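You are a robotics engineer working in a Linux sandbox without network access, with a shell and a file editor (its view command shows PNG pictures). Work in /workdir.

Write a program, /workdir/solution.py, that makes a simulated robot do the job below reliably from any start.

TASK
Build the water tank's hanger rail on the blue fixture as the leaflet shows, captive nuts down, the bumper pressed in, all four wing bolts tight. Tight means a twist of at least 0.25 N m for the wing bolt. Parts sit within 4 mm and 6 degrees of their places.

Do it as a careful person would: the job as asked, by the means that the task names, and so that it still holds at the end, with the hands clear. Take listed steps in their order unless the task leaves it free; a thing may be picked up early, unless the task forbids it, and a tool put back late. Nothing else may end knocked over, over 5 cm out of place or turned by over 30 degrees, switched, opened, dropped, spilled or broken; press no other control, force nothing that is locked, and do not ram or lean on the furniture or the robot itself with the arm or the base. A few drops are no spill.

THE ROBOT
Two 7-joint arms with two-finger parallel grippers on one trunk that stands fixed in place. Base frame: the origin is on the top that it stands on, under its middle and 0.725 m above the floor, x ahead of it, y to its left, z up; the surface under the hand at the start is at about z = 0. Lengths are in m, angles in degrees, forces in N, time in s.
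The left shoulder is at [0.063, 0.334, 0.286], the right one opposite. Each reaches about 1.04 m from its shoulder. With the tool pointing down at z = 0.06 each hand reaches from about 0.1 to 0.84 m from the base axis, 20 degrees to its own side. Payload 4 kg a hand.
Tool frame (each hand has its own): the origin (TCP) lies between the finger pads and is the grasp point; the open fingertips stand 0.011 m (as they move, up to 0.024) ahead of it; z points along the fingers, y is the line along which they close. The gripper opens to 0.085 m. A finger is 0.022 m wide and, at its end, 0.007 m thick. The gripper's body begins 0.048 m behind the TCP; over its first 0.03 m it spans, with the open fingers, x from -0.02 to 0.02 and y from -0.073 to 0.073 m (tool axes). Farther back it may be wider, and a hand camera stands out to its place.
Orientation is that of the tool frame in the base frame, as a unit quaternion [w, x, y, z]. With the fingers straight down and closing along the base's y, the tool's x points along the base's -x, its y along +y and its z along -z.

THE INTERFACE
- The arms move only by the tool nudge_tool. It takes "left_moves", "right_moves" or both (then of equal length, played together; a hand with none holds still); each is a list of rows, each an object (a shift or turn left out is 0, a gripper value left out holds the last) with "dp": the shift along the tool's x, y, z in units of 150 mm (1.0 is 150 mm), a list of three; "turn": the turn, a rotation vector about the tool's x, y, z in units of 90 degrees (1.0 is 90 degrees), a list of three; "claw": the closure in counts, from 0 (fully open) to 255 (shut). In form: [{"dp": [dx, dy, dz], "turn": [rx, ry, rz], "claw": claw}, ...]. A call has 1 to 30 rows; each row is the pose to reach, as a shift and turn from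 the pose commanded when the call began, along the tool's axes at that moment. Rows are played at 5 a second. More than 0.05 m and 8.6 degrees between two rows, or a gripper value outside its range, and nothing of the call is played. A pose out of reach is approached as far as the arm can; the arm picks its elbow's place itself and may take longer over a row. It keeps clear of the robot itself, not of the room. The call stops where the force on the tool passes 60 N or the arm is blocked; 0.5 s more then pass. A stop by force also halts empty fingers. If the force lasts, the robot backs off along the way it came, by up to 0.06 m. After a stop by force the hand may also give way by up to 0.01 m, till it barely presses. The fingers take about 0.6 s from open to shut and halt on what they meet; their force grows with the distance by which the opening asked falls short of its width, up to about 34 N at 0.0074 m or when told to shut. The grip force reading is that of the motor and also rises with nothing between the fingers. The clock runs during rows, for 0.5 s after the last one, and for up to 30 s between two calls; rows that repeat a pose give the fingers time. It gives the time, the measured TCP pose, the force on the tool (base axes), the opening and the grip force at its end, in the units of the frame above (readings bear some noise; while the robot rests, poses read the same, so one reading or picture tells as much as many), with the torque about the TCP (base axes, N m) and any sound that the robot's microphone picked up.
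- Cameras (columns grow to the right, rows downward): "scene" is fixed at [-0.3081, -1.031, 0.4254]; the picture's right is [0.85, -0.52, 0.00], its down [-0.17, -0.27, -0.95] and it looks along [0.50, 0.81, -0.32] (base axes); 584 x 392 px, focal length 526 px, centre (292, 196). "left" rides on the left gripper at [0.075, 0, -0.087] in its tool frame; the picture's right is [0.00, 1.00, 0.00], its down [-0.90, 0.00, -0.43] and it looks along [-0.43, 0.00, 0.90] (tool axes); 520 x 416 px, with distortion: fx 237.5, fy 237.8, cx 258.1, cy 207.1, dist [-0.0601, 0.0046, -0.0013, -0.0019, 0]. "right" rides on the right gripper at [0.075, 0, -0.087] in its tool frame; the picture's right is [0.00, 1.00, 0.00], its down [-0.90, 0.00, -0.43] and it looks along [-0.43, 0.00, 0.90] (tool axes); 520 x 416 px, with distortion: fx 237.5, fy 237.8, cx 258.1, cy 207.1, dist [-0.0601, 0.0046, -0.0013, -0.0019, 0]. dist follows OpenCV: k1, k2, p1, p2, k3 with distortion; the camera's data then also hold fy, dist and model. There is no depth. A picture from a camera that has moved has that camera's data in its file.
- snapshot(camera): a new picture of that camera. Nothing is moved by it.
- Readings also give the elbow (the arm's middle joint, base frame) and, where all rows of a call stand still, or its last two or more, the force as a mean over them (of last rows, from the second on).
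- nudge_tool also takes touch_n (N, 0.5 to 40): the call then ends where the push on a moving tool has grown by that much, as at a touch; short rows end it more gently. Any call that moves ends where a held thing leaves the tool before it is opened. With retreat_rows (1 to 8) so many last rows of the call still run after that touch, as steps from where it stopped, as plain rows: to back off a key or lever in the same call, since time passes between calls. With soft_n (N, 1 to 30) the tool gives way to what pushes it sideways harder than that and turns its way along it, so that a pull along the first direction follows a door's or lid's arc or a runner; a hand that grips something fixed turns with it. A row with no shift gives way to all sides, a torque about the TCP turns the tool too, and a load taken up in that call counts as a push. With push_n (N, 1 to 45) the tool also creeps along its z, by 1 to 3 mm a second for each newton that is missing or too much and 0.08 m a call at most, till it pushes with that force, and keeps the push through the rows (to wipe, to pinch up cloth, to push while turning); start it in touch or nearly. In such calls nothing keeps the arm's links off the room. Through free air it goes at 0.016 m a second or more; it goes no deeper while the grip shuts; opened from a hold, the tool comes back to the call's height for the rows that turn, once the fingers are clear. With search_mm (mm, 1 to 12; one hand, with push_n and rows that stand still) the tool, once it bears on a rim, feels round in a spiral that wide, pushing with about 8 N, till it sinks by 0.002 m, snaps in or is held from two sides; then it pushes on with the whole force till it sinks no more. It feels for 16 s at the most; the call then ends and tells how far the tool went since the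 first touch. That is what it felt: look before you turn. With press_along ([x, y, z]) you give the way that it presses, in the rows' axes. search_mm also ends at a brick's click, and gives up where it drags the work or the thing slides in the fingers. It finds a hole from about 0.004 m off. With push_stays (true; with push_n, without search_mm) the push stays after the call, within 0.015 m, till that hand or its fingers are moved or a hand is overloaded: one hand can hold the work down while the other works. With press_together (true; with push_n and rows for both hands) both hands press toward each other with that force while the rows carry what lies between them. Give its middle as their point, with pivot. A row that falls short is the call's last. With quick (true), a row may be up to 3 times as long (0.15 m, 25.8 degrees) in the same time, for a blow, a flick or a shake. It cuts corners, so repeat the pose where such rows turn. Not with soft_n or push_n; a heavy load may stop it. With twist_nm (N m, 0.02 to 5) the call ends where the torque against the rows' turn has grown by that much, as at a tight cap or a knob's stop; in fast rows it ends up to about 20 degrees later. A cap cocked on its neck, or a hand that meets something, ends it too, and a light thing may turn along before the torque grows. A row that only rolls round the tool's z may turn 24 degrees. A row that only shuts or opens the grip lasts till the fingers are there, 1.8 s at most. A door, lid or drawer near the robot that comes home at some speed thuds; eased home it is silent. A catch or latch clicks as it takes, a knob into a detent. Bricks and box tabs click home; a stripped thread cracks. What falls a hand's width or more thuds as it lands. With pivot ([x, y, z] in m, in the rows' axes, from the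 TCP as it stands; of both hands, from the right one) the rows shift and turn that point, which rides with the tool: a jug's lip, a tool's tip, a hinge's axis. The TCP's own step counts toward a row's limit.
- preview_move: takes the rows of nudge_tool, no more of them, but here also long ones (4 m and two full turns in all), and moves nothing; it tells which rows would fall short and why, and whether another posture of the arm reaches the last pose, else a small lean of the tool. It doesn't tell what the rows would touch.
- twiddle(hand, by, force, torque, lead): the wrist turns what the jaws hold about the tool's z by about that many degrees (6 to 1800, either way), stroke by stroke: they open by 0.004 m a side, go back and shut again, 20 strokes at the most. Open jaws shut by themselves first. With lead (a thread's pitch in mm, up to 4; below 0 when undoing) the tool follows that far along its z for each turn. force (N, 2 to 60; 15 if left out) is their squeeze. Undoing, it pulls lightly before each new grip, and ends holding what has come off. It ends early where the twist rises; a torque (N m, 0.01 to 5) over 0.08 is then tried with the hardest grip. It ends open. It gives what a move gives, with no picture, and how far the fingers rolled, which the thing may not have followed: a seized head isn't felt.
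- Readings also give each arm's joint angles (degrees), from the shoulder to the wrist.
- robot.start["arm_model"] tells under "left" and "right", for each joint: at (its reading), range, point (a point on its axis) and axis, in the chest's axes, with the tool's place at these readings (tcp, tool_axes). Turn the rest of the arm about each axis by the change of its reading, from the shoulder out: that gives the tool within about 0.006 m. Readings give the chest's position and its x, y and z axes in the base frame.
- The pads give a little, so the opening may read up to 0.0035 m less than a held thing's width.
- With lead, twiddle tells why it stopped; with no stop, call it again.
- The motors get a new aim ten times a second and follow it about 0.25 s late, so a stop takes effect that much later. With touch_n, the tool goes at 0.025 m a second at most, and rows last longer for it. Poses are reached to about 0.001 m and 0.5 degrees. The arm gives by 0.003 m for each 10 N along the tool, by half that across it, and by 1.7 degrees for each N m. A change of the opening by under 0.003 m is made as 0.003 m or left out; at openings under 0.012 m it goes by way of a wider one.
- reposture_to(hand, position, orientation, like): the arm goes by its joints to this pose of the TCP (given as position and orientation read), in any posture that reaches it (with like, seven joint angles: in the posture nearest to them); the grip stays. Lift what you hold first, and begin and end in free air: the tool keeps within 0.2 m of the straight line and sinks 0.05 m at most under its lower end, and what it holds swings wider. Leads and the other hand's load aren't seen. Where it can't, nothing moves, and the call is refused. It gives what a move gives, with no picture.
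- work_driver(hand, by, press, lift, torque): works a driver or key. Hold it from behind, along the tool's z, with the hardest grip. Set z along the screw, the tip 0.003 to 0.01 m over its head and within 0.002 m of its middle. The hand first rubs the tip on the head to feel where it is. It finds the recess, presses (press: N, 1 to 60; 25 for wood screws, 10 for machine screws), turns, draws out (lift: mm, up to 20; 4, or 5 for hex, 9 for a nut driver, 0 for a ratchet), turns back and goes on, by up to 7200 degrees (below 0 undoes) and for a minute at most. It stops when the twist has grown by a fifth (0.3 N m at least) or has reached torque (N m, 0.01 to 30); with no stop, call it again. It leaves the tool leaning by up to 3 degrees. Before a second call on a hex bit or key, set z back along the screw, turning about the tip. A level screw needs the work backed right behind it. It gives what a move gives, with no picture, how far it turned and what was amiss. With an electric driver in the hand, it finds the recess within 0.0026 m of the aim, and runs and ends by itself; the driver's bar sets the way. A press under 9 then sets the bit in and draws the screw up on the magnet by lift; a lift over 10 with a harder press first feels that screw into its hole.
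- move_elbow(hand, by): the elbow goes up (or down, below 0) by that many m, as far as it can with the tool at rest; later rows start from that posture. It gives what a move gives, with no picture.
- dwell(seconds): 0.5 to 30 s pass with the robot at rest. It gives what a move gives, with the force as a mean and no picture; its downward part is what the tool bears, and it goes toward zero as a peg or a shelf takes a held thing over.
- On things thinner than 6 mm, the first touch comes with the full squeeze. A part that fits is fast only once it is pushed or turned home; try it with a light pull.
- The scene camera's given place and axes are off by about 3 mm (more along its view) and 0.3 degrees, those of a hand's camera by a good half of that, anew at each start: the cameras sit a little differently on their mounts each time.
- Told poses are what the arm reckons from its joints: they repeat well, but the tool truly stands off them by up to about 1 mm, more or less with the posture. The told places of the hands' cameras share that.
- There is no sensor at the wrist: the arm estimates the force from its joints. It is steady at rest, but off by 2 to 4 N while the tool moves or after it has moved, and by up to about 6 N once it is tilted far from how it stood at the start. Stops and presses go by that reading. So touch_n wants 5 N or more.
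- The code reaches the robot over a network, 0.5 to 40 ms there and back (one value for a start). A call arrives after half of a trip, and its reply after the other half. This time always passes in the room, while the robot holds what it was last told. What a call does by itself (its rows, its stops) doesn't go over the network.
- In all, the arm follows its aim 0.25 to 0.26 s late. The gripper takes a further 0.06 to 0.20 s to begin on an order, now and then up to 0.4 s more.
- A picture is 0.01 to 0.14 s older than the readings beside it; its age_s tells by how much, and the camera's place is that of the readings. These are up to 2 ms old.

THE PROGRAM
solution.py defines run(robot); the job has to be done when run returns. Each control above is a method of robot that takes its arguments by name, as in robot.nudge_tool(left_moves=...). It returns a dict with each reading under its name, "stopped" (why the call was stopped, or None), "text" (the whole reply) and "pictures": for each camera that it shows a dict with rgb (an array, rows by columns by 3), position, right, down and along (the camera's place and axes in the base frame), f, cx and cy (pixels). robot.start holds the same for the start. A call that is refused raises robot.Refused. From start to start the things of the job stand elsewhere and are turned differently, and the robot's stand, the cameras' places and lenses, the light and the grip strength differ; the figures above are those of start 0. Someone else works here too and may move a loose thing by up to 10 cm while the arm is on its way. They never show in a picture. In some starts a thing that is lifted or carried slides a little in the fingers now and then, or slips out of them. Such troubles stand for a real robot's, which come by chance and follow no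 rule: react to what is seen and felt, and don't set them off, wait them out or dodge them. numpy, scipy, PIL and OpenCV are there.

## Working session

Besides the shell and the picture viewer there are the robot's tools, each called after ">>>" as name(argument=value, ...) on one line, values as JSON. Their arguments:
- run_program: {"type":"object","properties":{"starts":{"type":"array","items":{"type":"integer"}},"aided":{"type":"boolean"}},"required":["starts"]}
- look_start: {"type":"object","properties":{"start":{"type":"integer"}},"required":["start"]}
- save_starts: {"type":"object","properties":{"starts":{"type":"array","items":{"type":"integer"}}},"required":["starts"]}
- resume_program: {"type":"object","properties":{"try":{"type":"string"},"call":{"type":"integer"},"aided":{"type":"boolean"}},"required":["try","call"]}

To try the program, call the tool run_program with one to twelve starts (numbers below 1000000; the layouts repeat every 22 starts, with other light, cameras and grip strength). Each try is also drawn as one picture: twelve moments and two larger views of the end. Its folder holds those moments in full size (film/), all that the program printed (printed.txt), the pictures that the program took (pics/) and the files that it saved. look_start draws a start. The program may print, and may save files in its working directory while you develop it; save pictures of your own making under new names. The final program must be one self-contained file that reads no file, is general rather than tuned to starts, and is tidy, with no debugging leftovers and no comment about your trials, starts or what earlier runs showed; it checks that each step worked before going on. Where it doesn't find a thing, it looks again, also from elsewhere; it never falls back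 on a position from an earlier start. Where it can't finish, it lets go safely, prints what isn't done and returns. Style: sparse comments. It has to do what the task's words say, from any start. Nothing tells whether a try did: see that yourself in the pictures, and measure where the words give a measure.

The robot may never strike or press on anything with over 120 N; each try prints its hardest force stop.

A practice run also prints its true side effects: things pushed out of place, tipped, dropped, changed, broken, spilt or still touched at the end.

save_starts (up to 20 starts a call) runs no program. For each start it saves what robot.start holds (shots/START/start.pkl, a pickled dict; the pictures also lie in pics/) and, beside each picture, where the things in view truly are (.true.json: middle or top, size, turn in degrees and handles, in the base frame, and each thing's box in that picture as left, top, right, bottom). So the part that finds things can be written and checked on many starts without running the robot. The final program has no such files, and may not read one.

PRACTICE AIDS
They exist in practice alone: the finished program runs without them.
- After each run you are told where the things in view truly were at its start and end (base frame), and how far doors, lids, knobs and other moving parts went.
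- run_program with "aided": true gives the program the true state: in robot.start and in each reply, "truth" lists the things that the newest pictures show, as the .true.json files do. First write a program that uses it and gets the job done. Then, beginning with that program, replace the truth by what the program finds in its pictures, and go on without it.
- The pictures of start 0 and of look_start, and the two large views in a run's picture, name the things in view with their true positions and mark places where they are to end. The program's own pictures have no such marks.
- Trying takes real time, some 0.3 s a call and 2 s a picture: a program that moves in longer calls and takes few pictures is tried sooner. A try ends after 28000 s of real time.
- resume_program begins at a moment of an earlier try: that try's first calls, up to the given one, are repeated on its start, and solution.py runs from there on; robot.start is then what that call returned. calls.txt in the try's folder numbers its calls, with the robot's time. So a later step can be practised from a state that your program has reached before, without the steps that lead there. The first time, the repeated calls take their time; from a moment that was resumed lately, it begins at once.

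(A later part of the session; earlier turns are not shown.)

```bash
cd /workdir; cat dev/job.py
```

```text
# ---------------------------------------------------------------- handling

# The leaflet's steps: the kind, its places along the fixture and the height of its seat; then how far above the
# seat it first meets something, is let go, and may still be let go if it catches (mm).
Step = collections.namedtuple('Step', 'kind places height entry drop leeway')
STEPS = [Step(PLATE, NESTS, 41, 28, 2, 4), Step(RAIL, (0,), 46, 23, 2, 4), Step(BUMPER, (0,), 49, 6, -4, 1.7),
         Step(PAD, (-90, 90), 49, 20, 2, 4), Step(BRACKET, (-90, 90), 57, 12, 2, 4),
         Step(BUSH, NESTS, 61, 11, 13, 15), Step(BOLT, NESTS, 78, 28, 4.5, 12)]
SOCKETS = {BUMPER: RAIL, BRACKET: PAD, BUSH: BRACKET, BOLT: BUSH}
PITCH = 0.0015
WIDE_REACH, CLOSE_REACH = (6, 4, 3, 2, 1.5, 1.5), (2, 1.5, 1.5)


class Stuck(Exception):
    """The job can't go on."""


def refit(cell, thing, views, spread=LEVEL, about=None):
    """The pose near the known one that suits the pictures best, and the share of its edges that are met."""
    kind, views = thing.kind, [cell.seen_by(view, thing) for view in views]
    spread = spread if kind.period or tilt_of(thing.T) > 10 else spread[:5] + (0,)
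    widest = np.argsort(spread, kind='stable')[-3:]
    grid = [(1.5 * s, 0.7 if k < 3 else 1) if k in widest else (0, 0) for k, s in enumerate(spread)]
    starts = (thing.T, WIDE_REACH), (thing.T, CLOSE_REACH), (hunt(kind, thing.T, views, grid, about), CLOSE_REACH)
    fits = [fit(kind, T, views, spread, reaches, about) for T, reaches in starts]
    T, met, shown = max(fits, key=lambda f: f[1] - 10 * gap(f[0], thing.T)[0])
    note('refit', thing, T, met, shown)
    return T, met


def confirm(cell, thing, view):
    """Correct where a part lies; raises Trouble if it isn't about where it was."""
    upright = tilt_of(thing.T) < 0.5
    spread = (3, 3, 1, 2, 2, 8) if view.arm.other.held else LEVEL if upright else (2, 2, 0.5, 1, 1, 2)
    T, met = refit(cell, thing, [view], spread, pose(thing.middle))
    far, angle = gap(T, thing.T)
    if met < (0.6 if upright and not view.arm.other.held else 0.45):
        thing.lost = True
        raise Trouble(f'a {thing.kind.name} is not where it should be')
    thing.T = T
    if (far > 0.006 or angle > 8) and not view.arm.other.held:
        raise Trouble(f'a {thing.kind.name} has shifted')


def seek(cell, thing):
    """Find a part that was moved or has slipped from the fingers, however it lies."""
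    kind, last = thing.kind, thing.middle
    known = [other for other in cell.things if not other.lost]

    def worth(find):
        middle = apply(find[0], kind.middle)
        return (find[1] - 0.06 * ramp(np.linalg.norm((middle - last)[:2]), 0.01, 0.1)
                - 0.12 * sum(np.linalg.norm(middle - miss) < 0.012 for miss in thing.misses))

    y = cell.fixture.T[1, 3]
    stations = [np.array([x, y + dy, 0]) for x in (0.1, 0.32) for dy in (-0.45, -0.22, 0, 0.22, 0.45)]
    found = [(thing.T, 0.0)]
    for point in [last * (1, 1, 0)] + sorted(stations, key=lambda station: np.linalg.norm(station - last)):
        views = cell.views_round(point, 0.3)
        hints = [locate(kind, views, known, middle) for middle in suspects(kind, views, known, point, 10)]
        hints.append(locate(kind, views, known, last, [thing.T]))
        tried = []
        for T, met in sorted(hints, key=worth, reverse=True):
            middle = apply(T, kind.middle)
            if met < 0.42 or len(tried) == 3 or any(np.linalg.norm(middle - other) < 0.015 for other in tried):
                continue
            note('suspect', kind, T, met, len(views))
            tried.append(middle)
            close = cell.views_round(middle, max(0.17 + 0.7 * kind.half.max(), 0.24 - middle[2]))
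            found.append(locate(kind, close if len(close) > 1 else close + views, known, middle, [T]))
            note('found', kind, *found[-1], len(close))
            if worth(found[-1]) > 0.68:
                break
        if max(map(worth, found)) > 0.52:
            break
    T, met = max(found, key=worth)
    if met < 0.5:
        raise Stuck(f'a {kind.name} was not found again')
    thing.T, thing.seen, thing.lost, thing.strayed = T, T[:3, 3], False, True


def hover(plan):
    """Bring the open hand over a part and take a picture."""
    arm = plan.arm
    if not arm.other.held:
        arm.other.park()
    arm.jaws(plan.grip.wide)
    arm.travel(plan.start)
    arm.move(shifted(plan.thing.T @ plan.hold, HOVER * UP))
    return arm.look()


def pinch(plan, aim):
    """Come down to the tool pose `aim` and shut the fingers; they leave again unless they meet what they should."""
    arm, grip = plan.arm, plan.grip
    arm.move(shifted(aim, 0.022 * way_up(aim)))
    try:
        arm.move(aim, step=0.004, touch_n=10)
        if not -0.004 < arm.jaws(0) - grip.width < 0.0025 or arm.width < 0.002:
            raise Trouble(f'the fingers missed a {plan.thing.kind.name}')
    except Trouble:
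        arm.jaws(grip.wide)
        arm.line(shifted(arm.tool, HOVER * way_up(aim)), step=0.015)
        raise


def take(cell, plan):
    """Grip a part, on the table or in the other hand, and lift it a little."""
    thing, arm = plan.thing, plan.arm
    giver = arm.other if arm.other.held else None
    confirm(cell, thing, hover(plan))
    try:
        pinch(plan, thing.T @ plan.hold)
    except Trouble:
        thing.lost = not giver
        thing.misses.append(thing.middle)
        raise
    carried = inv(plan.hold)
    carried[[0, 2], 3] = (inv(arm.tool) @ thing.T)[[0, 2], 3]
    if giver:
        giver.release(giver.span + 0.012)
    arm.held, arm.carried, arm.span, thing.misses = thing, carried, plan.grip.width, []
    arm.move(shifted(arm.aim, HOVER * UP), step=0.015)
    if giver:
        giver.line(giver.tool @ pose((0, 0, -0.09)))
        with contextlib.suppress(Trouble):
            giver.park()


def check_hold(cell, plan, view, doubt):
    """Allow for a held part having slid; returns the camera's error across the fingers, where it can't slide."""
    thing, arm = plan.thing, plan.arm
    pads = apply(thing.T, (plan.grip.along, 0, (plan.grip.low + plan.grip.high) / 2))
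    about = flat(*pads, math.degrees(math.atan2(view.tool[0, 1], -view.tool[1, 1])))
    shown = Thing(SQUEEZED_PAD, thing.T) if thing.kind is PAD else thing
    near, before = refit(cell, shown, [view], (0.7, 0.7, 0.7, 0, 1, 0), about)
    T, met = refit(cell, shown, [view], (3, 0.7, 5, 0, 5, 0) if doubt else (0.7, 0.7, 5, 0, 1, 0), about)
    far, angle = gap(T, thing.T)
    error = view.tool[:3, 1] * ((near - thing.T)[:3, 3] @ view.tool[:3, 1]) * (before > 0.8)
    plain = met > before + 0.2 and far > 0.0025 and thing.kind is not BOLT
    if met > 0.7 and (plain or doubt and met > before + 0.08):
        note('SLID', thing.kind.name, far, angle)
        thing.T, arm.carried = T, inv(view.tool) @ T
    return error


def socket_offset(cell, plan, view, error):
    """How far the hole that a part goes into lies off its nominal place."""
    holders = [thing for thing in cell.of(SOCKETS.get(plan.thing.kind)) if thing.seated]
    if not holders or plan.goal[2, 3] < 0.045:
        return np.zeros(3)
    holder = min(holders, key=lambda thing: gap(thing.T, plan.goal)[0])
    T, met = refit(cell, holder, [view], (1.5, 1.5, 0, 0, 0, 1))
    if holder.kind is BUSH and not holder.trusted and (met < 0.65 or gap(T, holder.T)[0] > 0.0022):
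        holder.seated, holder.lost, holder.trusted = False, True, True
        raise Trouble('a bush is not in its place')
    return (T @ inv(holder.T) @ plan.goal - plan.goal)[:3, 3] - error if met > 0.7 else np.zeros(3)


def nut_offset(cell, goal):
    """How far the nut under a bolt's seat was seen off its nominal place."""
    offsets = [(plate.seen - goal[:3, 3]) * (1, 1, 0) for plate in cell.of(PLATE) if plate.seated]
    return next((0.7 * offset for offset in offsets if np.linalg.norm(offset) < 0.004), np.zeros(3))


def lower(arm, aim, socket, step):
    """Bring the held part down by way of its socket toward the tool pose `aim`; it feels for the hole if it catches."""
    entry, drop, leeway = np.array(step[3:]) / 1000
    arm.move(shifted(aim, socket + (drop if drop > entry else entry + 0.004) * UP), step=0.005, touch_n=10)
    if drop < entry:
        arm.line(shifted(aim, drop * UP), step=0.002, touch_n=8)
    note('short', arm.tool[2, 3] - aim[2, 3])
    if arm.tool[2, 3] - aim[2, 3] < leeway:
        return True
    arm.press(10, search_mm=4)
    note('searched', arm.tool[2, 3] - aim[2, 3])
    return arm.tool[2, 3] - aim[2, 3] < max(leeway, np.clip(entry - 0.003, 0.004, 0.009))


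def put(cell, plan, step):
    """Set the held part down at its goal and see that it lies there."""
    thing, arm, kind = plan.thing, plan.arm, plan.thing.kind
    arm.travel(plan.end)
    for attempt in range(3):
        arm.move(shifted(plan.goal @ inv(arm.carried), max(HOVER, step.entry / 1000 + 0.02) * UP))
        view = arm.look()
        seen = socket_offset(cell, plan, view, check_hold(cell, plan, view, attempt > 0))
        first, last = (0 * seen if kind is BRACKET else seen), (nut_offset(cell, plan.goal) if kind is BOLT else seen)
        if lower(arm, shifted(plan.goal, last) @ inv(arm.carried), first - last, step):
            break
    else:
        raise Trouble(f'a {kind.name} does not go into its place')
    if kind is BUMPER and plan.goal[2, 3] > 0.045 and not thing.finished:
        arm.press(45, 8)
    arm.release(plan.grip.loose)
    thing.T, thing.started = plan.goal, False
    arm.line(shifted(arm.aim, (HOVER - max(step.drop, 0) / 1000) * UP), step=0.015)
    if not lies_right(cell, thing, [arm.look()]) and not lies_right(cell, thing, cell.views_round(thing.T[:3, 3], 0.2)):
        thing.lost = True
        raise Trouble(f'a {kind.name} does not lie right')


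def lies_right(cell, thing, views):
    """Whether the pictures show a part level at the place where it is thought to be."""
    sway = min(6, math.degrees(0.002 / thing.kind.half.max()))
    T, met = refit(cell, thing, views, (2, 2, 1.5, sway, sway, 2), pose(thing.middle))
    thing.seen = T[:3, 3]
    return met > 0.6 and in_seat(thing.kind, T, [thing.T])


def transfer(cell, plan, step):
    """Take a part to its goal; if it can't be set down there, it goes back or to a spare place."""
    thing, source = plan.thing, plan.thing.T
    guided = step._replace(drop=-4, leeway=1.7)
    try:
        take(cell, plan)
        put(cell, plan, guided if aside(source, plan.goal) < 0.01 or plan.goal[2, 3] < step.height / 1000 - 0.004 else step)
    except Trouble as why:
        thing.failed.append((plan.arm.name, plan.lean))
        if plan.arm.held:
            note('BACK', why)
            ways = (plan_put(plan, T, cell.obstacles(thing)) for T in cell.spare_places(thing))
            back = min(filter(None, ways), key=lambda p: gap(p.goal, source)[0], default=None)
            put(cell, back or plan._replace(goal=source, end=plan.start), guided._replace(entry=30))
            thing.lost = thing.strayed
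        raise


def hand_over(cell, pick, plan, step):
    """Turn a part upright with one hand and take it on with the other."""
    thing, arm, source = pick.thing, pick.arm, pick.thing.T
    try:
        take(cell, pick)
        arm.travel(pick.end)
        arm.move(pick.goal @ inv(arm.carried))
        transfer(cell, plan, step)
    except Trouble:
        thing.failed.append((arm.name, pick.lean))
        if arm.held:
            arm.other.park()
            arm.travel(pick.start)
            arm.move(shifted(source @ pick.hold, HOVER * UP))
            arm.line(source @ pick.hold, step=0.004, touch_n=8)
            arm.release(pick.grip.wide)
            thing.lost = True
        raise


def draw_clear(cell, draw):
    thing, arm = draw.thing, draw.arm
    arm.other.park()
    arm.jaws(draw.width)
    arm.travel(draw.start)
    arm.move(shifted(draw.tool, HOVER * UP))
    was = thing.T
    confirm(cell, thing, arm.look())
    aim = shifted(draw.tool, thing.T[:3, 3] - was[:3, 3])
    arm.move(shifted(aim, 0.022 * UP))
    arm.move(aim, step=0.004, touch_n=10)
    arm.line(shifted(aim, draw.shift), step=0.004, touch_n=15)
    way = draw.shift / np.linalg.norm(draw.shift)
    thing.T = shifted(thing.T, way * max(0, (arm.tool - aim)[:3, 3] @ way - 0.004))
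    arm.move(shifted(arm.tool, 0.08 * UP - 0.01 * way), step=0.015)
    thing.lost = thing.strayed
    if not thing.lost:
        view = arm.look()
        thing.T = hunt(thing.kind, thing.T, [view], [(12, 2), (12, 2), (0, 0), (0, 0), (0, 0), (24, 3)])
        confirm(cell, thing, view)


def seats(cell, step):
    return [cell.fixture.T @ pose((x / 1000, 0, step.height / 1000)) for x in step.places]


def aside(A, B):
    return np.linalg.norm((A - B)[:2, 3])


def open_seats(cell, step):
    return [T for T in seats(cell, step) if not any(t.seated and aside(t.T, T) < 0.01 for t in cell.of(step.kind))]


def in_seat(kind, T, places):
    """Whether a part at T sits in one of these seats."""
    askew = [abs(wrap(yaw_of(T) - yaw_of(S), 180)) if kind.period and kind is not BOLT else 0 for S in places]
    deepest = 0.012 if kind is BOLT else 0.0032
    return any(aside(T, S) < 0.0035 and -deepest < T[2, 3] - S[2, 3] < 0.0032 and max(off, tilt_of(T)) < 5
               for S, off in zip(places, askew))


def move_some(cell, step, things, goals):
    """Move one of these parts to one of the goals or on its way there; tells whether there was a way."""
    plan = plan_direct(cell, things, goals)
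    for thing in things:
        plan = plan or plan_relay(cell, thing, goals)
    if plan:
        note('plan', plan.thing, plan)
        transfer(cell, plan, step)
    for thing in things:
        if not plan and tilt_of(thing.T) > 35:
            for arm in cell.arms:
                arm.park()
            pick, plan = plan_hand_over(cell, thing, goals)
            if plan:
                note('plan', thing, pick), note('relay', thing, plan)
                hand_over(cell, pick, plan, step)
    if plan:
        plan.thing.seated = in_seat(step.kind, plan.goal, goals)
    return bool(plan)


def move_one(cell, step):
    """Make one move toward filling a step's seats; parts that have strayed come first."""
    goals = open_seats(cell, step)
    loose = [thing for thing in cell.of(step.kind) if not thing.seated]
    for thing in loose:
        if thing.lost:
            seek(cell, thing)
            thing.seated = in_seat(step.kind, thing.T, goals)
            return
    choices = [([thing], [T]) for thing in loose for T in goals if aside(thing.T, T) < 0.01]
    choices += [([thing], goals) for thing in loose if thing.strayed] + [(loose, goals)]
    if any(move_some(cell, step, *choice) for choice in choices):
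        return
    for thing in loose:
        draw = plan_draw(cell, thing, goals)
        if draw:
            note('draw', thing.kind.name, thing.T, draw.arm.name, draw.tool, np.round(draw.shift, 3))
            return draw_clear(cell, draw)
    doubted = [thing for thing in loose if len(thing.misses) < 2]
    if not doubted:
        raise Stuck(f'there is no way to handle a {step.kind.name}')
    doubted[0].lost = True
    doubted[0].misses.append(doubted[0].middle)


def inspect(cell, things):
    """Look over seated parts again from several sides; one that isn't seen in its seat is taken for lost."""
    views = cell.views_round(np.mean([thing.T[:3, 3] for thing in things], 0), 0.24)
    for thing in things:
        if not lies_right(cell, thing, views) and not lies_right(cell, thing, cell.views_round(thing.T[:3, 3], 0.18)):
            thing.seated, thing.finished, thing.lost = False, False, True


def place(cell, step):
    move_one(cell, step)
    if len(step.places) > 1 and step.kind is not BOLT and not open_seats(cell, step):
        inspect(cell, cell.of(step.kind))


def square_up(cell, bracket):
    """Pinch a bracket together with its pad across their width, which brings their holes in line."""
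    pad = min(cell.of(PAD), key=lambda pad: aside(pad.T, bracket.T))
    for lean in LEANS:
        plans = [plan_pick(pad, pad.T, arm, grip, lean, cell.obstacles(pad)) for grip in GRIPS[PAD] for arm in cell.arms]
        if any(plans):
            plan = min(filter(None, plans), key=lambda plan: plan.cost)
            note('square', plan.arm.name, lean, plan.grip.along)
            T, _ = refit(cell, bracket, [hover(plan)], (1.5, 1.5, 0, 0, 0, 1))
            pinch(plan, shifted(pad.T, 0.5 * (T - bracket.T)[:3, 3]) @ plan.hold)
            plan.arm.jaws(plan.grip.wide)
            plan.arm.line(shifted(plan.arm.aim, HOVER * UP), step=0.015)
            break
    bracket.finished = True


def push_on(cell, bumper, newtons):
    """Push on the bumper with shut fingers; returns how far they stop above the top of a seated one."""
    top = np.array([*bumper.T[:2, 3], seats(cell, STEPS[2])[0][2, 3] + 0.015 + tip_ahead(0)])
    tools = [pose(top + 0.002 * UP, pointing_down(yaw)) for yaw in ROUND]
    stances = [(best_stance(arm, tools, 0, cell.obstacles(bumper), arm.joints), arm) for arm in cell.arms]
    if not any(stance for stance, _ in stances):
        raise Stuck('the bumper is out of reach')
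    (_, k, above), arm = min((s for s in stances if s[0]), key=lambda s: s[0][0])
    arm.other.park()
    arm.rise()
    arm.jaws(0)
    arm.travel(above)
    arm.move(shifted(tools[k], 0.014 * UP))
    arm.line(shifted(tools[k], -0.006 * UP), step=0.002, touch_n=8)
    arm.press(newtons, 10)
    proud = arm.tool[2, 3] - top[2]
    note('proud', proud)
    arm.line(shifted(arm.tool, HOVER * UP), step=0.015)
    return proud


def press_bumper(cell, bumper):
    """Press the bumper in; it is heard to snap."""
    inspect(cell, [bumper])
    if not bumper.lost:
        push_on(cell, bumper, 45)


def settle(cell, bumper):
    """Push the finished rail down on the fixture; if it stays up, the outer bolts are gone over again."""
    cell.settled = push_on(cell, bumper, 20) < 0.0022
    for bolt in cell.of(BOLT):
        if not cell.settled and aside(bolt.T, bumper.T) > 0.09:
            bolt.finished, bolt.proud = False, True


class Strokes:
    """A hand over a wing bolt that turns it clockwise, from the heading `first` on for half a turn at a time.

    The fingers stay SLOT apart and take the wings along after PLAY degrees, so that they don't rock the stack.
    """

    def __init__(self, arm, first, span, bolt):
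        self.arm, self.first, self.span, self.bolt = arm, first, span, bolt

    def turned(self):
        return 100 - wrap(yaw_of(self.arm.tool) - self.first + 100)

    def tool(self, turned, above=0.0):
        x, y, z = self.bolt.T[:3, 3]
        return flat(x, y, max(z, 0.069) + above + 0.0015, self.first - turned) @ GRIPS[BOLT][0].tool(0, 0)

    def swing(self, turned, above=0.0):
        """Turn the open hand, and bring it back over the bolt."""
        if self.arm.roll(turned - self.turned()):
            raise Trouble('the hand met something beside a wing bolt')
        self.arm.move(self.tool(turned, above))

    def come_down(self, cell):
        """See how the wings stand, also if the bolt has been raised, and lower the open fingers beside them."""
        bolt, arm = self.bolt, self.arm
        views, fits = [], []
        for turned in (130, 50):
            self.swing(turned, OVER_WINGS)
            views.append(cell.seen_by(arm.look(), bolt))
        for side, rise, span in ((1, 0, 4), (2.4, 2, 10)):
            if not fits or max(fits, key=lambda f: f[1])[1] < 0.58:
                grid = [(side, 1.2), (side, 1.2), (span, 2), (0, 0), (0, 0), (15, 5)]
                guesses = [hunt(BOLT, bolt.T @ flat(0, 0, rise / 1000, yaw), views, grid) for yaw in range(0, 180, 30)]
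                fits += [fit(BOLT, T, views, (1, 1, 2, 1, 1, 5)) for T in guesses]
        T, met, _ = max(fits, key=lambda f: f[1])
        note('wings', T, met, len(fits))
        if met < 0.45:
            bolt.seated, bolt.lost = False, True
            raise Trouble('a wing bolt is not in its place')
        rise = (T - bolt.T)[2, 3]
        if abs(rise) > 0.0035:
            bolt.T, bolt.proud = shifted(bolt.T, rise * UP), rise > 0
        turned = (self.first - yaw_of(T)) % 180
        self.swing(turned, OVER_WINGS)
        arm.move(self.tool(turned), step=0.005, touch_n=10)

    def wiggle(self):
        """Lift a raised bolt a little and lower it at places round about, till its nut drops back into the nest."""
        arm = self.arm
        if 0.002 < arm.jaws(0) < 0.008:
            start = arm.tool
            for x, y in np.vstack([(0, 0), circle(1.5, 6), circle(3, 8)[::-1]]) / 1000:
                arm.line(shifted(start, np.array([x, y, 0.002])), step=0.002)
                arm.line(shifted(start, np.array([x, y, -0.011])), step=0.002, touch_n=7)
                sunk = (start - arm.tool)[2, 3]
                note('wiggle', x, y, sunk)
                if sunk > 0.005:
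                    self.bolt.T = shifted(self.bolt.T, (0.001 - sunk) * UP)
                    break
        arm.jaws(GRIPS[BOLT][0].wide)
        arm.move(self.tool(self.turned()))

    def resists(self):
        """Turn on in small steps; tells whether the wings take the full twist or pry the fingers apart."""
        for _ in range(5):
            twist = self.arm.torque[2]
            note('twist', twist, self.arm.width, self.arm.tool, self.bolt.T)
            if twist > (0.3 if self.arm.width > SLOT + 0.005 else 0.5):
                return True
            if twist < 0.15 and self.arm.width < SLOT + 0.002 or self.turned() > self.span - 3:
                break
            self.arm.roll(5)
        return False

    def run_down(self, most):
        """Turn the wings till they resist, or by about `most` degrees."""
        bolt, arm = self.bolt, self.arm
        if bolt.proud:
            self.wiggle()
        wings, end, bolt.proud = self.turned(), min(self.span, 180 + PLAY), False
        for _ in range(24):
            if bolt.T[2, 3] < 0.066:
                break
            arm.jaws(SLOT)
            stopped = arm.roll(end - self.turned(), twist_nm=0.35)
            by = max(0, self.turned() - PLAY - wings)
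            wings, most = wings + by, most - by
            bolt.T = flat(*bolt.T[:3, 3] - PITCH * by / 360 * UP, self.first - wings)
            if stopped:
                arm.roll(4)
            if most < 0 or stopped and self.resists():
                return
            if self.turned() > end - 8:
                arm.jaws(SWEEP)
                wings -= 180
                self.swing(max(wings, 0))
        raise Trouble('a wing bolt turns without getting tight')


def turn_bolt(cell, bolt, most):
    seat = min(seats(cell, STEPS[-1]), key=lambda T: gap(T, bolt.T)[0])
    bolt.T = flat(*(seat[:3, 3] + nut_offset(cell, seat))[:2], bolt.T[2, 3], yaw_of(bolt.T))
    plan = plan_strokes(cell, bolt)
    if not plan:
        raise Stuck('a wing bolt is out of reach')
    arm, first, span, above = plan
    arm.other.park()
    arm.jaws(GRIPS[BOLT][0].wide)
    arm.travel(above)
    strokes = Strokes(arm, first, span, bolt)
    try:
        strokes.come_down(cell)
        strokes.run_down(most)
    finally:
        arm.jaws(max(arm.width + 0.01, GRIPS[BOLT][0].wide))
        arm.rise()


def start_thread(cell, bolt):
    """Give a bolt its first turn, after which it can't jump out while the others are worked on."""
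    turn_bolt(cell, bolt, 270)
    bolt.started = True


def tighten(cell, bolt):
    turn_bolt(cell, bolt, math.inf)
    bolt.proud = bolt.T[2, 3] > 0.074
    if bolt.proud:
        raise Trouble('a wing bolt binds before it is down')
    bolt.finished = True


FINISHES = {BUMPER: press_bumper, BRACKET: square_up, BOLT: tighten}


def next_task(cell):
    """The first thing that is left to do in the leaflet's order: an action, its subject and the tries it gets."""
    for step in STEPS:
        things = sorted(cell.of(step.kind), key=lambda thing: (thing.proud, aside(thing.T, cell.fixture.T)))
        for thing in things:
            if step.kind is BOLT and thing.seated and not thing.started:
                return start_thread, thing, 5
        if open_seats(cell, step):
            return place, step, 3 * len(step.places) + 12
        for thing in things:
            if step.kind in FINISHES and not thing.finished:
                return FINISHES[step.kind], thing, 5
    return None if cell.settled else (settle, cell.of(BUMPER)[0], 3)


def let_go(arm):
    """Set down whatever the hand holds, right where it is, and lift the open hand."""
    if arm.held:
        arm.line(shifted(arm.tool, -arm.tool[2, 3] * UP), step=0.005, touch_n=8)
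        arm.held.lost = True
    arm.release(max(arm.width + 0.012, 0.02))
    arm.rise()


def build(cell):
    tries = collections.Counter()
    for task in iter(lambda: next_task(cell), None):
        action, subject, allowed = task
        tries[task] += 1
        if tries[task] > allowed:
            raise Stuck(f'too many tries with a {subject.kind.name}')
        checkpoint(cell)
        try:
            action(cell, subject)
        except (Trouble, cell.robot.Refused) as why:
            note('TROUBLE', why)
            for arm in cell.arms:
                if arm.held:
                    with contextlib.suppress(Trouble):
                        let_go(arm)


def left_undone(cell):
    def count(step, done):
        return len(step.places) - sum(getattr(thing, done) for thing in cell.of(step.kind))

    left = [(count(step, 'seated'), f'{step.kind.name} not in place') for step in STEPS]
    left += [(count(STEPS[2], 'finished'), 'bumper not pressed in'), (count(STEPS[-1], 'finished'), 'wing bolt not tight')]
    left.append((int(not cell.settled), 'rail not down on the fixture'))
    return [f'{number} x {what}' for number, what in left if number]


def run(robot):
    cell = Cell(robot)
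    try:
        cell.survey()
        build(cell)
    except Exception as why:
        note('EXC', traceback.format_exc())
        print('Stopped:', why)
    for action, arm in itertools.product((let_go, Arm.park), cell.arms):
        with contextlib.suppress(Trouble, robot.Refused):
            action(arm)
    undone = left_undone(cell)
    print('Not done: ' + '; '.join(undone) if undone else 'The hanger rail is built and its bolts are tight.')
```

```bash
cd /workdir; cat dev/cell.py dev/motion.py
```

```text
# ---------------------------------------------------------------- the work place

TABLE = box((-300, 900), (-1200, 1200), (-100, 0))
WANTED = {RACK: 1, BOARD: 1, RAIL: 1, PAD: 2, BRACKET: 2, BUMPER: 1}
LEVEL = (4, 4, 0, 0, 0, 4)


class Cell:
    """The robot, and what is known of the things on the table."""

    def __init__(self, robot):
        self.robot, self.reply = robot, robot.start
        self.arms = [Arm(self, name) for name in HANDS]
        self.slab = box((-300, 900), (-1200, 1200), (-100, 1000 * CLUTTER))
        self.things = []
        self.fixture = None
        self.settled = False

    def of(self, kind):
        return [thing for thing in self.things if thing.kind is kind]

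    def room(self):
        """The walls, the leaflet and the cartons; what hasn't been seen yet gets a wide berth."""
        front = box((700, 900), (-1200, 1200), (0, 1500))
        if self.fixture is None:
            return [front]
        y = 1000 * self.fixture.T[1, 3]
        out = [front, box((-500, 900), (y + 625, y + 800), (0, 1500)), box((-500, 900), (y - 900, y - 780), (0, 1500))]
        out += [b for kind in (LEAFLET, *CARTONS) for thing in self.of(kind) for b in thing.boxes]
        if not self.of(LEAFLET):
            out += moved(flat(0.41, y / 1000, 0, -90) @ EASEL, [box((-300, 300), (0, 310), (-100, 0))])
        return out

    def obstacles(self, but=None):
        return self.room() + [TABLE] + [b for thing in self.things if thing is not but
                                        and thing.kind not in (LEAFLET, *CARTONS) for b in thing.boxes]

    def free(self, thing, but=None, room=0.003):
        """Whether a thing would stand clear of all the others."""
        pairs = list(itertools.product(thing.boxes, [b for b in self.obstacles(but) if b is not TABLE]))
        return box_gaps(*stack([a for a, _ in pairs]), *stack([b for _, b in pairs])).min() > room

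    def slots(self, kind):
        """Where parts of a kind are kept."""
        return [holder.T @ pose((x / 1000, y / 1000, kind.rest))
                for holder in self.things for part, x, y in holder.slots if part is kind]

    def spare_places(self, thing):
        """Where a part may be set down for a while: an empty slot, or for a flat part the bare table."""
        places = self.slots(thing.kind)
        if places:
            return [T for T in places if all(gap(T, other.T)[0] > 0.02 for other in self.of(thing.kind)
                                             if other is not thing)]
        y = self.fixture.T[1, 3]
        places = [flat(x, y + dy, thing.kind.rest, 90) for dy in (0, 0.15, -0.15, 0.3, -0.3) for x in (0.31, 0.35)]
        return [T for T in places if self.free(Thing(thing.kind, T), thing, 0.02)]

    def seen_by(self, view, thing):
        """The view, told what may hide this thing."""
        hand = view.arm.other
        return view.among([b for other in self.things if other.T is not thing.T and gap(other.T, thing.T)[0] < 0.22
                           for b in other.boxes] + moved(hand.tool, finger_boxes(hand.width), 0.001))

    def nearest_arm(self, point):
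        return min(self.arms, key=lambda arm: np.linalg.norm(arm.chain.shoulder[:2] - point[:2]))

    def area(self):
        y = self.fixture.T[1, 3]
        return np.array([-0.02, y - 0.58]), np.array([0.48, y + 0.58])

    def find(self, kind, views, count, low, high, z=None):
        """Add up to `count` things of a kind that lie level in these pictures and aren't known yet."""
        found = []
        for view in views:
            for score, T in spot(kind, view, kind.rest if z is None else z, low, high, count + 2):
                T, met, shown = fit(kind, T, [view], LEVEL if kind.period else LEVEL[:5] + (0,))
                if score > 0.42 and met > kind.least:
                    found.append((score + met - np.linalg.norm(T[:3, 3] - view.camera[:3, 3]), T))
        new = []
        for _, T in sorted(found, key=lambda f: -f[0]):
            rivals = [t for t in self.things if t.kind is kind or {t.kind, kind} <= {*WANTED, FIXTURE}]
            if len(new) < count and not any(overlap(Thing(kind, T), other) for other in rivals):
                new.append(Thing(kind, T))
                self.things.append(new[-1])
        return new

    def find_fixture(self, views):
        stations = [(x, y) for x in (0.25, 0.4) for y in (0.1, -0.1, 0.35, -0.35)]
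        fresh = views
        while not self.find(FIXTURE, fresh, 1, (0.05, -0.5), (0.45, 0.5)):
            if not stations:
                raise Trouble('the fixture was not found')
            point = np.array([*stations.pop(0), 0])
            fresh = [self.nearest_arm(point).view(point, 0.42, (180, 90, -90))]
        self.fixture = self.of(FIXTURE)[0]
        T = self.fixture.T
        self.fixture.T = flat(*T[:3, 3], wrap(yaw_of(T) - 90, 180) + 90)

    def calibrate(self, arm):
        """Look at the fixture from all sides, which tells how the camera sits on its mount."""
        T, views = self.fixture.T, []
        away = T[:3, 3] - arm.chain.shoulder * (1, 1, 0)
        point = T[:3, 3] + 0.03 * UP + T[:3, 0] * np.sign(away @ T[:3, 0]) * (0.05 if np.linalg.norm(away) < 0.3 else 0)
        for yaw in (180, 90, 0, -90):
            try:
                views.append(arm.view(point, 0.25, (yaw,), (25, 10, 40)))
            except Trouble:
                continue
        if len(views) < 3:
            raise Trouble(f'the {arm.name} camera could not be checked against the fixture')
        T, met = calibrate(views, T)
        if met < 0.6:
            raise Trouble('the fixture does not look as expected')
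        return T, views

    def find_scenery(self, views):
        y = self.fixture.T[1, 3]
        for kind, view, side in zip(CARTONS, views, (-1, 1)):
            for score, T in spot(kind, view, 0, (0.45, y + 0.42 * side - 0.12), (0.66, y + 0.42 * side + 0.12), 1):
                self.things.append(Thing(kind, fit(kind, T, [view], LEVEL, (8, 6, 4, 2))[0]))
        T = hunt(LEAFLET, flat(0.44, y, 0, -90), views, [(120, 3), (60, 3), (0, 0), (0, 0), (0, 0), (6, 1)])
        T, met, _ = fit(LEAFLET, T, views, LEVEL)
        if met > 0.45:
            self.things.append(Thing(LEAFLET, T))

    def survey(self):
        left, right = self.arms
        views = [arm.view(np.array([0.33, side * 0.2, 0]), 0.45, (180,)) for arm, side in ((left, 1), (right, -1))]
        self.find_fixture(views)
        y = self.fixture.T[1, 3]
        ahead = [arm.view(np.array([0.42, y + side * 0.3, 0]), 0.42, (0,)) for arm, side in ((right, -1), (left, 1))]
        places = []
        for arm in sorted(self.arms, key=lambda arm: abs(arm.chain.shoulder[1] - y)):
            arm.other.park()
            places.append(self.calibrate(arm)[0])
        self.fixture.T = between(*places, 0.5)
        self.find_scenery(ahead)
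        views += ahead
        stations = [np.array([x, y + dy, 0]) for x in (0.17, 0.35) for dy in (0.35, -0.35, 0.15, -0.15)]
        while True:
            for kind, count in WANTED.items():
                if len(self.of(kind)) < count:
                    self.find(kind, views, count - len(self.of(kind)), *self.area())
            missing = [kind.name for kind, count in WANTED.items() if len(self.of(kind)) < count]
            if not missing:
                break
            if not stations:
                raise Trouble('not found: ' + ', '.join(missing))
            views = [self.any_view(stations.pop(0), 0.33)]
        self.things.append(Thing(BLOCK, shifted(self.of(BUMPER)[0].T, -BUMPER.rest * UP)))
        self.things[-1].slots = [(BUMPER, 0, 0)]
        self.fill(RACK)
        self.fill(BOARD)

    def any_view(self, point, far, yaws=(0, 90, 180, 270), leans=(25, 10, 40)):
        arm = self.nearest_arm(point)
        try:
            return arm.view(point, far, yaws, leans)
        except Trouble:
            return arm.other.view(point, far, yaws, leans)

    def views_round(self, point, far):
        """Slanted pictures of a point from up to three sides."""
        first, views = self.nearest_arm(point), []
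        for arm in (first, first.other):
            if len(views) < 2:
                arm.other.park()
                arm.rise()
                arm.jaws(0.085)
                for yaw in (180, 60, 300, 120, 240, 0):
                    with contextlib.suppress(Trouble):
                        if len(views) < 3:
                            views.append(arm.view(point, far, (yaw,), (-5, 5, 15, 25)))
        if not views:
            raise Trouble('a place could not be looked at')
        return views

    def fill(self, kind):
        """Look closely at the rack or the board and add the parts that it holds."""
        holder = self.of(kind)[0]
        view = self.any_view(holder.T[:3, 3] + np.array([0, 0, 0.03]), 0.3)
        holder.T = fit(kind, holder.T, [view], LEVEL, (6, 4, 3, 2, 1.5))[0]
        if kind is RACK:
            slots = [(PLATE, x, y) for x in (-45, 45) for y in (-40, 40)]
        else:
            def ivory(side):
                ring = [apply(holder.T, np.c_[circle(9, 8, x, 31 * side), np.full(8, 39)] / 1000) for x in SLOTS]
                uv = view.project(np.array(ring))
                return (BUSH.colour(view.pick(view.rgb, uv)) * view.pick(view.clear, uv)).sum()

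            side = max((-1, 1), key=ivory)
            slots = [(part, x, y * side) for part, y in ((BUSH, 31), (BOLT, -31)) for x in SLOTS]
        holder.slots = slots
        self.things += [Thing(part, T) for part in (PLATE, BUSH, BOLT) if not self.of(part) for T in self.slots(part)]


def overlap(one, other):
    pairs = list(itertools.product(one.boxes, other.boxes))
    return box_gaps(*stack([a for a, _ in pairs]), *stack([b for _, b in pairs])).min() < -0.003


# ---------------------------------------------------------------- arms

class Trouble(Exception):
    """A step didn't go as planned."""


def shortest_way(nodes, free):
    """The shortest chain of postures from the first node to the second whose links are all free, or None."""
    cost = np.linalg.norm(nodes[:, None] - nodes, axis=2) ** 1.5 + 300
    checked = set()
    for _ in range(150):
        before, chain = dijkstra(cost, indices=1, return_predecessors=True)[1], [0]
        while chain[-1] > 1 or len(chain) == 1:
            chain.append(before[chain[-1]])
        if chain[-1] < 0:
            return None
        for a, b in zip(chain, chain[1:]):
            if (a, b) not in checked and not free(nodes[a], nodes[b]):
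                cost[a, b] = cost[b, a] = np.inf
                break
            checked.add((a, b))
        else:
            return list(nodes[chain])
    return None


class Arm:
    """One arm: its readings, its straight and planned moves, and its pictures."""

    def __init__(self, cell, name):
        self.cell, self.robot, self.name = cell, cell.robot, name
        chest = pose(cell.reply['chest position'], np.array(cell.reply['chest axes'], float).T)
        self.chain = Chain(cell.robot.start['arm_model'][name], chest)
        self.mount = np.eye(4)
        self.white = None
        self.held, self.carried, self.span = None, None, 0.0
        self.parked, self.rest = False, np.zeros(7)
        self.aim, self.on_course = self.tool, False

    @property
    def other(self):
        return next(arm for arm in self.cell.arms if arm is not self)

    @property
    def tool(self):
        w, x, y, z = self.cell.reply[self.name + '_orientation']
        return pose(self.cell.reply[self.name + '_position'], Rotation.from_quat([x, y, z, w]).as_matrix())

    @property
    def joints(self):
        return np.array(self.cell.reply[self.name + '_joint angles'], float)

    @property
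    def width(self):
        return float(np.clip(self.cell.reply[self.name + '_grip_width'], 0, 0.085))

    @property
    def force(self):
        return np.array(self.cell.reply[self.name + '_ft_force'], float)

    @property
    def torque(self):
        return np.array(self.cell.reply[self.name + '_torque'], float)

    @property
    def load(self):
        return moved(self.carried, self.held.kind.boxes, 0.003) if self.held else []

    def release(self, width):
        self.held = None
        self.jaws(width)

    def read(self, reply, aim=None, pushed=False):
        """Take in a reply; raises Trouble if the fingers have lost what they held."""
        self.cell.reply, self.parked = reply, False
        if aim is not None:
            # Rows count from the commanded pose; after a stop or a push only the reading tells where that is.
            on_course = not (reply['stopped'] or pushed) and gap(aim, self.tool)[0] < 0.0016
            self.aim, self.on_course = aim if on_course and self.on_course else self.tool, on_course
        for sound in re.findall('snap|pop', str(reply.get('heard'))):
            for bumper in self.cell.of(BUMPER):
                bumper.finished = sound == 'snap'
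        if self.held:
            self.held.T = self.tool @ self.carried
        if self.held and self.width < max(0.0015, self.span - 0.006):
            thing, self.held = self.held, None
            thing.lost = True
            note('SLIPPED', thing.kind.name, self.tool)
            self.jaws(0.085)
            raise Trouble(f'a {thing.kind.name} slipped from the fingers')
        return reply['stopped']

    def play(self, steps, **options):
        """Go through poses that are given in the tool's frame; returns why the move was stopped, if it was."""
        rows = [{'dp': (D[:3, 3] / 0.15).tolist(), 'turn': (np.degrees(rotvec(D[:3, :3])) / 90).tolist()} for D in steps]
        reply = self.robot.nudge_tool(**{self.name + '_moves': rows}, **options)
        return self.read(reply, self.aim @ steps[-1], 'push_n' in options)

    def line(self, T, step=0.03, **options):
        """Go straight to T."""
        far, angle = gap(self.aim, T)
        n = min(29, max(1, math.ceil(max(far / step, angle / 6))))
        return self.play([inv(self.aim) @ between(self.aim, T, min(1, k / n)) for k in range(1, n + 2)], **options)

    def move(self, T, **options):
        """Go straight to T, correcting what is left; raises Trouble if the tool doesn't get there."""
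        for _ in range(3):
            stopped = self.line(T, **options)
            if stopped or gap(self.aim, T)[0] < 0.0004:
                break
        if gap(self.tool, T)[0] > 0.003:
            raise Trouble(f'the {self.name} hand fell short: {stopped}')

    def roll(self, angle, **options):
        """Turn about the tool's own axis."""
        n = max(1, math.ceil(abs(angle) / 20))
        rows = [{'turn': [0, 0, angle / 90 * min(1, k / n)]} for k in range(1, n + 3)]
        reply = self.robot.nudge_tool(**{self.name + '_moves': rows}, **options)
        return self.read(reply, self.aim @ flat(0, 0, 0, angle), 'push_n' in options)

    def press(self, newtons, rows=3, **options):
        """Push straight down."""
        return self.play([np.eye(4)] * rows, push_n=newtons, press_along=(-self.tool[2, :3]).tolist(), **options)

    def jaws(self, width):
        claw = int(np.clip(round(255 * (1 - width / 0.0852)), 0, 255))
        self.read(self.robot.nudge_tool(**{self.name + '_moves': [{'claw': claw}]}))
        return self.width

    def boxes(self, q, width):
        """The hand and the links in a posture."""
        tool, points, _ = self.chain.forward(q)
        centres, radii = link_balls(points, tool)
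        return moved(tool[0], hand_boxes(width)) + [(pose(c, tool[0, :3, :3]), np.full(3, r))
                                                    for c, r in zip(centres[0, 5:], radii[5:])]

    def clearance(self, q, things, width=None, load=None, alone=False):
        """Room left around the arm, its hand and its load, for each posture; `alone` takes the other arm as parked."""
        tool, points, _ = self.chain.forward(q)
        centres, radii = link_balls(points, tool)
        own, links, link_radii = centres[:, :11], centres[:, 5:], radii[5:] + 0.008
        mine = hand_boxes(self.width if width is None else width) + (self.load if load is None else load)
        frames, half = stack(mine)
        hand = tool[:, None] @ frames

        arm = self.other
        far_tool, far_points, _ = arm.chain.forward(arm.rest if alone else arm.joints)
        (balls,), ball_radii = link_balls(far_points, far_tool)
        B, b = stack(things + moved(np.eye(4), POLE, 0.012) + moved(far_tool[0], hand_boxes(arm.width) + arm.load, 0.015))

        apart = np.linalg.norm(links[:, :, None] - balls, axis=3) - link_radii[:, None] - ball_radii
        room = np.min([ball_gaps(links, link_radii, B, b).min((1, 2)), apart.min((1, 2)) - 0.008,
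                       ball_gaps(balls[None], ball_radii + 0.012, hand, half).min((1, 2)),
                       ball_gaps(own, radii[:11] + 0.008, hand, half).min((1, 2))], 0)
        rough = ball_gaps(hand[..., :3, 3], np.linalg.norm(half, axis=1), B, b)
        n, i, j = np.nonzero(rough < 0.02)
        if len(n):
            np.minimum.at(room, n, box_gaps(hand[n, i], half[i], B[j], b[j]))
        return np.minimum(room, 0.02)

    def postures(self, poses):
        """For each pose the two wrist postures, as (postures, whether each is usable)."""
        T = np.array(list(poses) * 2)
        n = len(T) // 2
        q, reached = self.chain.solve(T, np.concatenate([self.chain.seeds(T[:n], 1), self.chain.seeds(T[:n], -1)]))
        q = wrap(q)
        usable = reached & (self.chain.slack(q) > 6) & (np.abs(q[:, 4]) < 125)
        return q.reshape(2, n, 7).swapaxes(0, 1), usable.reshape(2, n).T

    def follow(self, q, poses):
        """The postures near q at these poses, or None where a joint would come to its stop."""
        path, reached = self.chain.solve(np.array(poses), np.tile(q, (len(poses), 1)), 12)
        return path if reached.all() and self.chain.slack(path).min() > 4 else None

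    def route(self, goal):
        """Postures that lead to `goal` over everything on the table."""
        walls = self.cell.room()
        start = self.joints
        if self.clearance(goal, [])[0] < -0.012:
            return None

        def free(a, b):
            t = np.linspace(0, 1, max(4, int(np.abs(b - a).max() / 3)))
            given = [k for k, q, end in ((0, a, start), (-1, b, goal)) if np.array_equal(q, end)]
            rooms = (self.clearance(a + t[:, None] * (b - a), things)
                     for things in (walls + [self.cell.slab], moved(np.eye(4), walls, 0.025)))
            return all(room.min() > room[given].min(initial=0.006) - 0.002 for room in rooms)

        def raised(q, by):
            path = self.follow(q, [shifted(self.chain.forward(q)[0][0], by * UP)])
            return q if path is None else path[0]

        ways = [[]]
        for by in (0.04, 0.09, 0.16):
            ways += [[raised((start + goal) / 2, by)], [raised(start, by), raised(goal, by)]]
        for shoulder, elbow in ((10, 100), (0, 110), (20, 70), (-10, 110)):
            tucked = [np.array([q[0], shoulder, 0, elbow, 0, 180 - shoulder - elbow, q[6]]) for q in (start, goal)]
            ways += [[(tucked[0] + tucked[1]) / 2], tucked, [raised(start, 0.1), *tucked, raised(goal, 0.1)]]
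        for way in ways:
            chain = [start, *way, goal]
            if all(free(a, b) for a, b in zip(chain, chain[1:])):
                return chain
        if not (self.other.held or self.other.parked):
            return None
        rng = np.random.default_rng(0)
        mix = rng.uniform(size=(400, 7)) ** 0.5 * np.repeat([[1], [-1]], 200, 0) / 2 + 0.5
        vias = start + mix * (goal - start) + rng.normal(size=(400, 7)) * (25, 18, 10, 22, 20, 25, 25)
        vias = vias[self.chain.slack(vias) > 8]
        vias = vias[self.clearance(vias, moved(np.eye(4), walls, 0.025) + [self.cell.slab]) > 0.012]
        return shortest_way(np.vstack([start, goal, vias]), free)

    def travel(self, goal):
        """Go by the joints to the posture `goal`."""
        self.rise()
        chain = self.route(goal)
        if chain is None and not self.other.parked:
            self.other.park()
            chain = self.route(goal)
        if chain is None:
            raise Trouble(f'no free way for the {self.name} arm')
        for a, b in zip(chain, chain[1:]):
            self.leg(a, b)

    def leg(self, a, b, splits=3):
        """Go from one posture to the next, in shorter legs where the tool would swing far out or sag."""
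        t = np.linspace(0, 1, 9)[:, None]
        tools = self.chain.forward(a + t * (b - a))[0]
        path, aim = tools[:, :3, 3], tools[-1]
        bulge = np.linalg.norm(path - (1 - t) * path[0] - t * path[-1], axis=1).max()
        if not splits or bulge < 0.13 and path[:, 2].min() > path[[0, -1], 2].min() - 0.03:
            x, y, z, w = Rotation.from_matrix(aim[:3, :3]).as_quat()
            with contextlib.suppress(self.robot.Refused):
                reply = self.robot.reposture_to(hand=self.name, position=aim[:3, 3].tolist(),
                                                orientation=[w, x, y, z], like=b.tolist())
                self.on_course = True
                if self.read(reply, aim):
                    raise Trouble(f'the {self.name} arm stopped on its way: {reply["stopped"]}')
                return
        if not splits:
            raise Trouble(f'the {self.name} arm refused a move')
        self.leg(a, (a + b) / 2, splits - 1)
        self.leg((a + b) / 2, b, splits - 1)

    def headroom(self, T, width=None, load=None):
        """How far the tool has to rise from T to be over everything on the table."""
        mine = hand_boxes(self.width if width is None else width) + (self.load if load is None else load)
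        lowest = min(corners(B, half)[:, 2].min() for B, half in moved(T, mine))
        return max(0.0, CLUTTER + 0.012 - lowest)

    def rise(self):
        by = self.headroom(self.tool)
        if by > 0.006:
            return self.line(shifted(self.aim, by * UP))

    def go(self, poses, costs=None):
        """Travel to the best of these poses; returns its index."""
        q, usable = self.postures(poses)
        cost = np.abs(q - self.joints).max(2) / 60 + (0 if costs is None else np.array(costs)[:, None])
        things = self.cell.room() + [self.cell.slab]
        tries = 0
        for k in np.argsort(np.where(usable, cost, np.inf), axis=None)[:usable.sum()]:
            i, j = divmod(k, 2)
            if self.clearance(q[i, j], things, alone=True)[0] < 0.004:
                continue
            if not self.other.parked and self.clearance(q[i, j], things)[0] < 0.004:
                self.other.park()
            try:
                self.travel(q[i, j])
                return i
            except Trouble:
                tries += 1
                if tries == 4 or self.load:
                    raise
        raise Trouble(f'the {self.name} arm has no pose to go to')

    def park(self):
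        if self.parked:
            return
        side = np.sign(self.chain.shoulder[1])
        angles = (70, 50, 30, 10, -10)
        poses = [pose(self.chain.shoulder + turn('z', side * a) @ (0.3, 0, 0.02), pointing_down(side * a + b))
                 for a in angles for b in (0, 90, -90)]
        was, self.other.parked = self.other.parked, True
        try:
            self.go(poses, [(70 - a) / 5 for a in angles for _ in range(3)])
        finally:
            self.other.parked = was
        self.parked, self.rest = True, self.joints

    def view(self, point, height, yaws, leans=(25,)):
        """Take a picture of a point from about this far above it."""
        poses, costs = [], []
        for off, yaw, lean in itertools.product(range(-30, 31, 10), yaws, leans):
            R = pointing_down(yaw + off, lean) @ CAMERA[:3, :3]
            poses.append(pose(point - height * R[:, 2], R) @ inv(CAMERA))
            costs.append(abs(off) / 10 + abs(lean - leans[0]) / 15)
        self.go(poses, costs)
        self.cell.reply = self.robot.dwell(seconds=0.5)
        return self.look()

    def look(self):
        picture = self.robot.snapshot(camera=self.name)['pictures'][self.name]
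        return View(picture, self)
```

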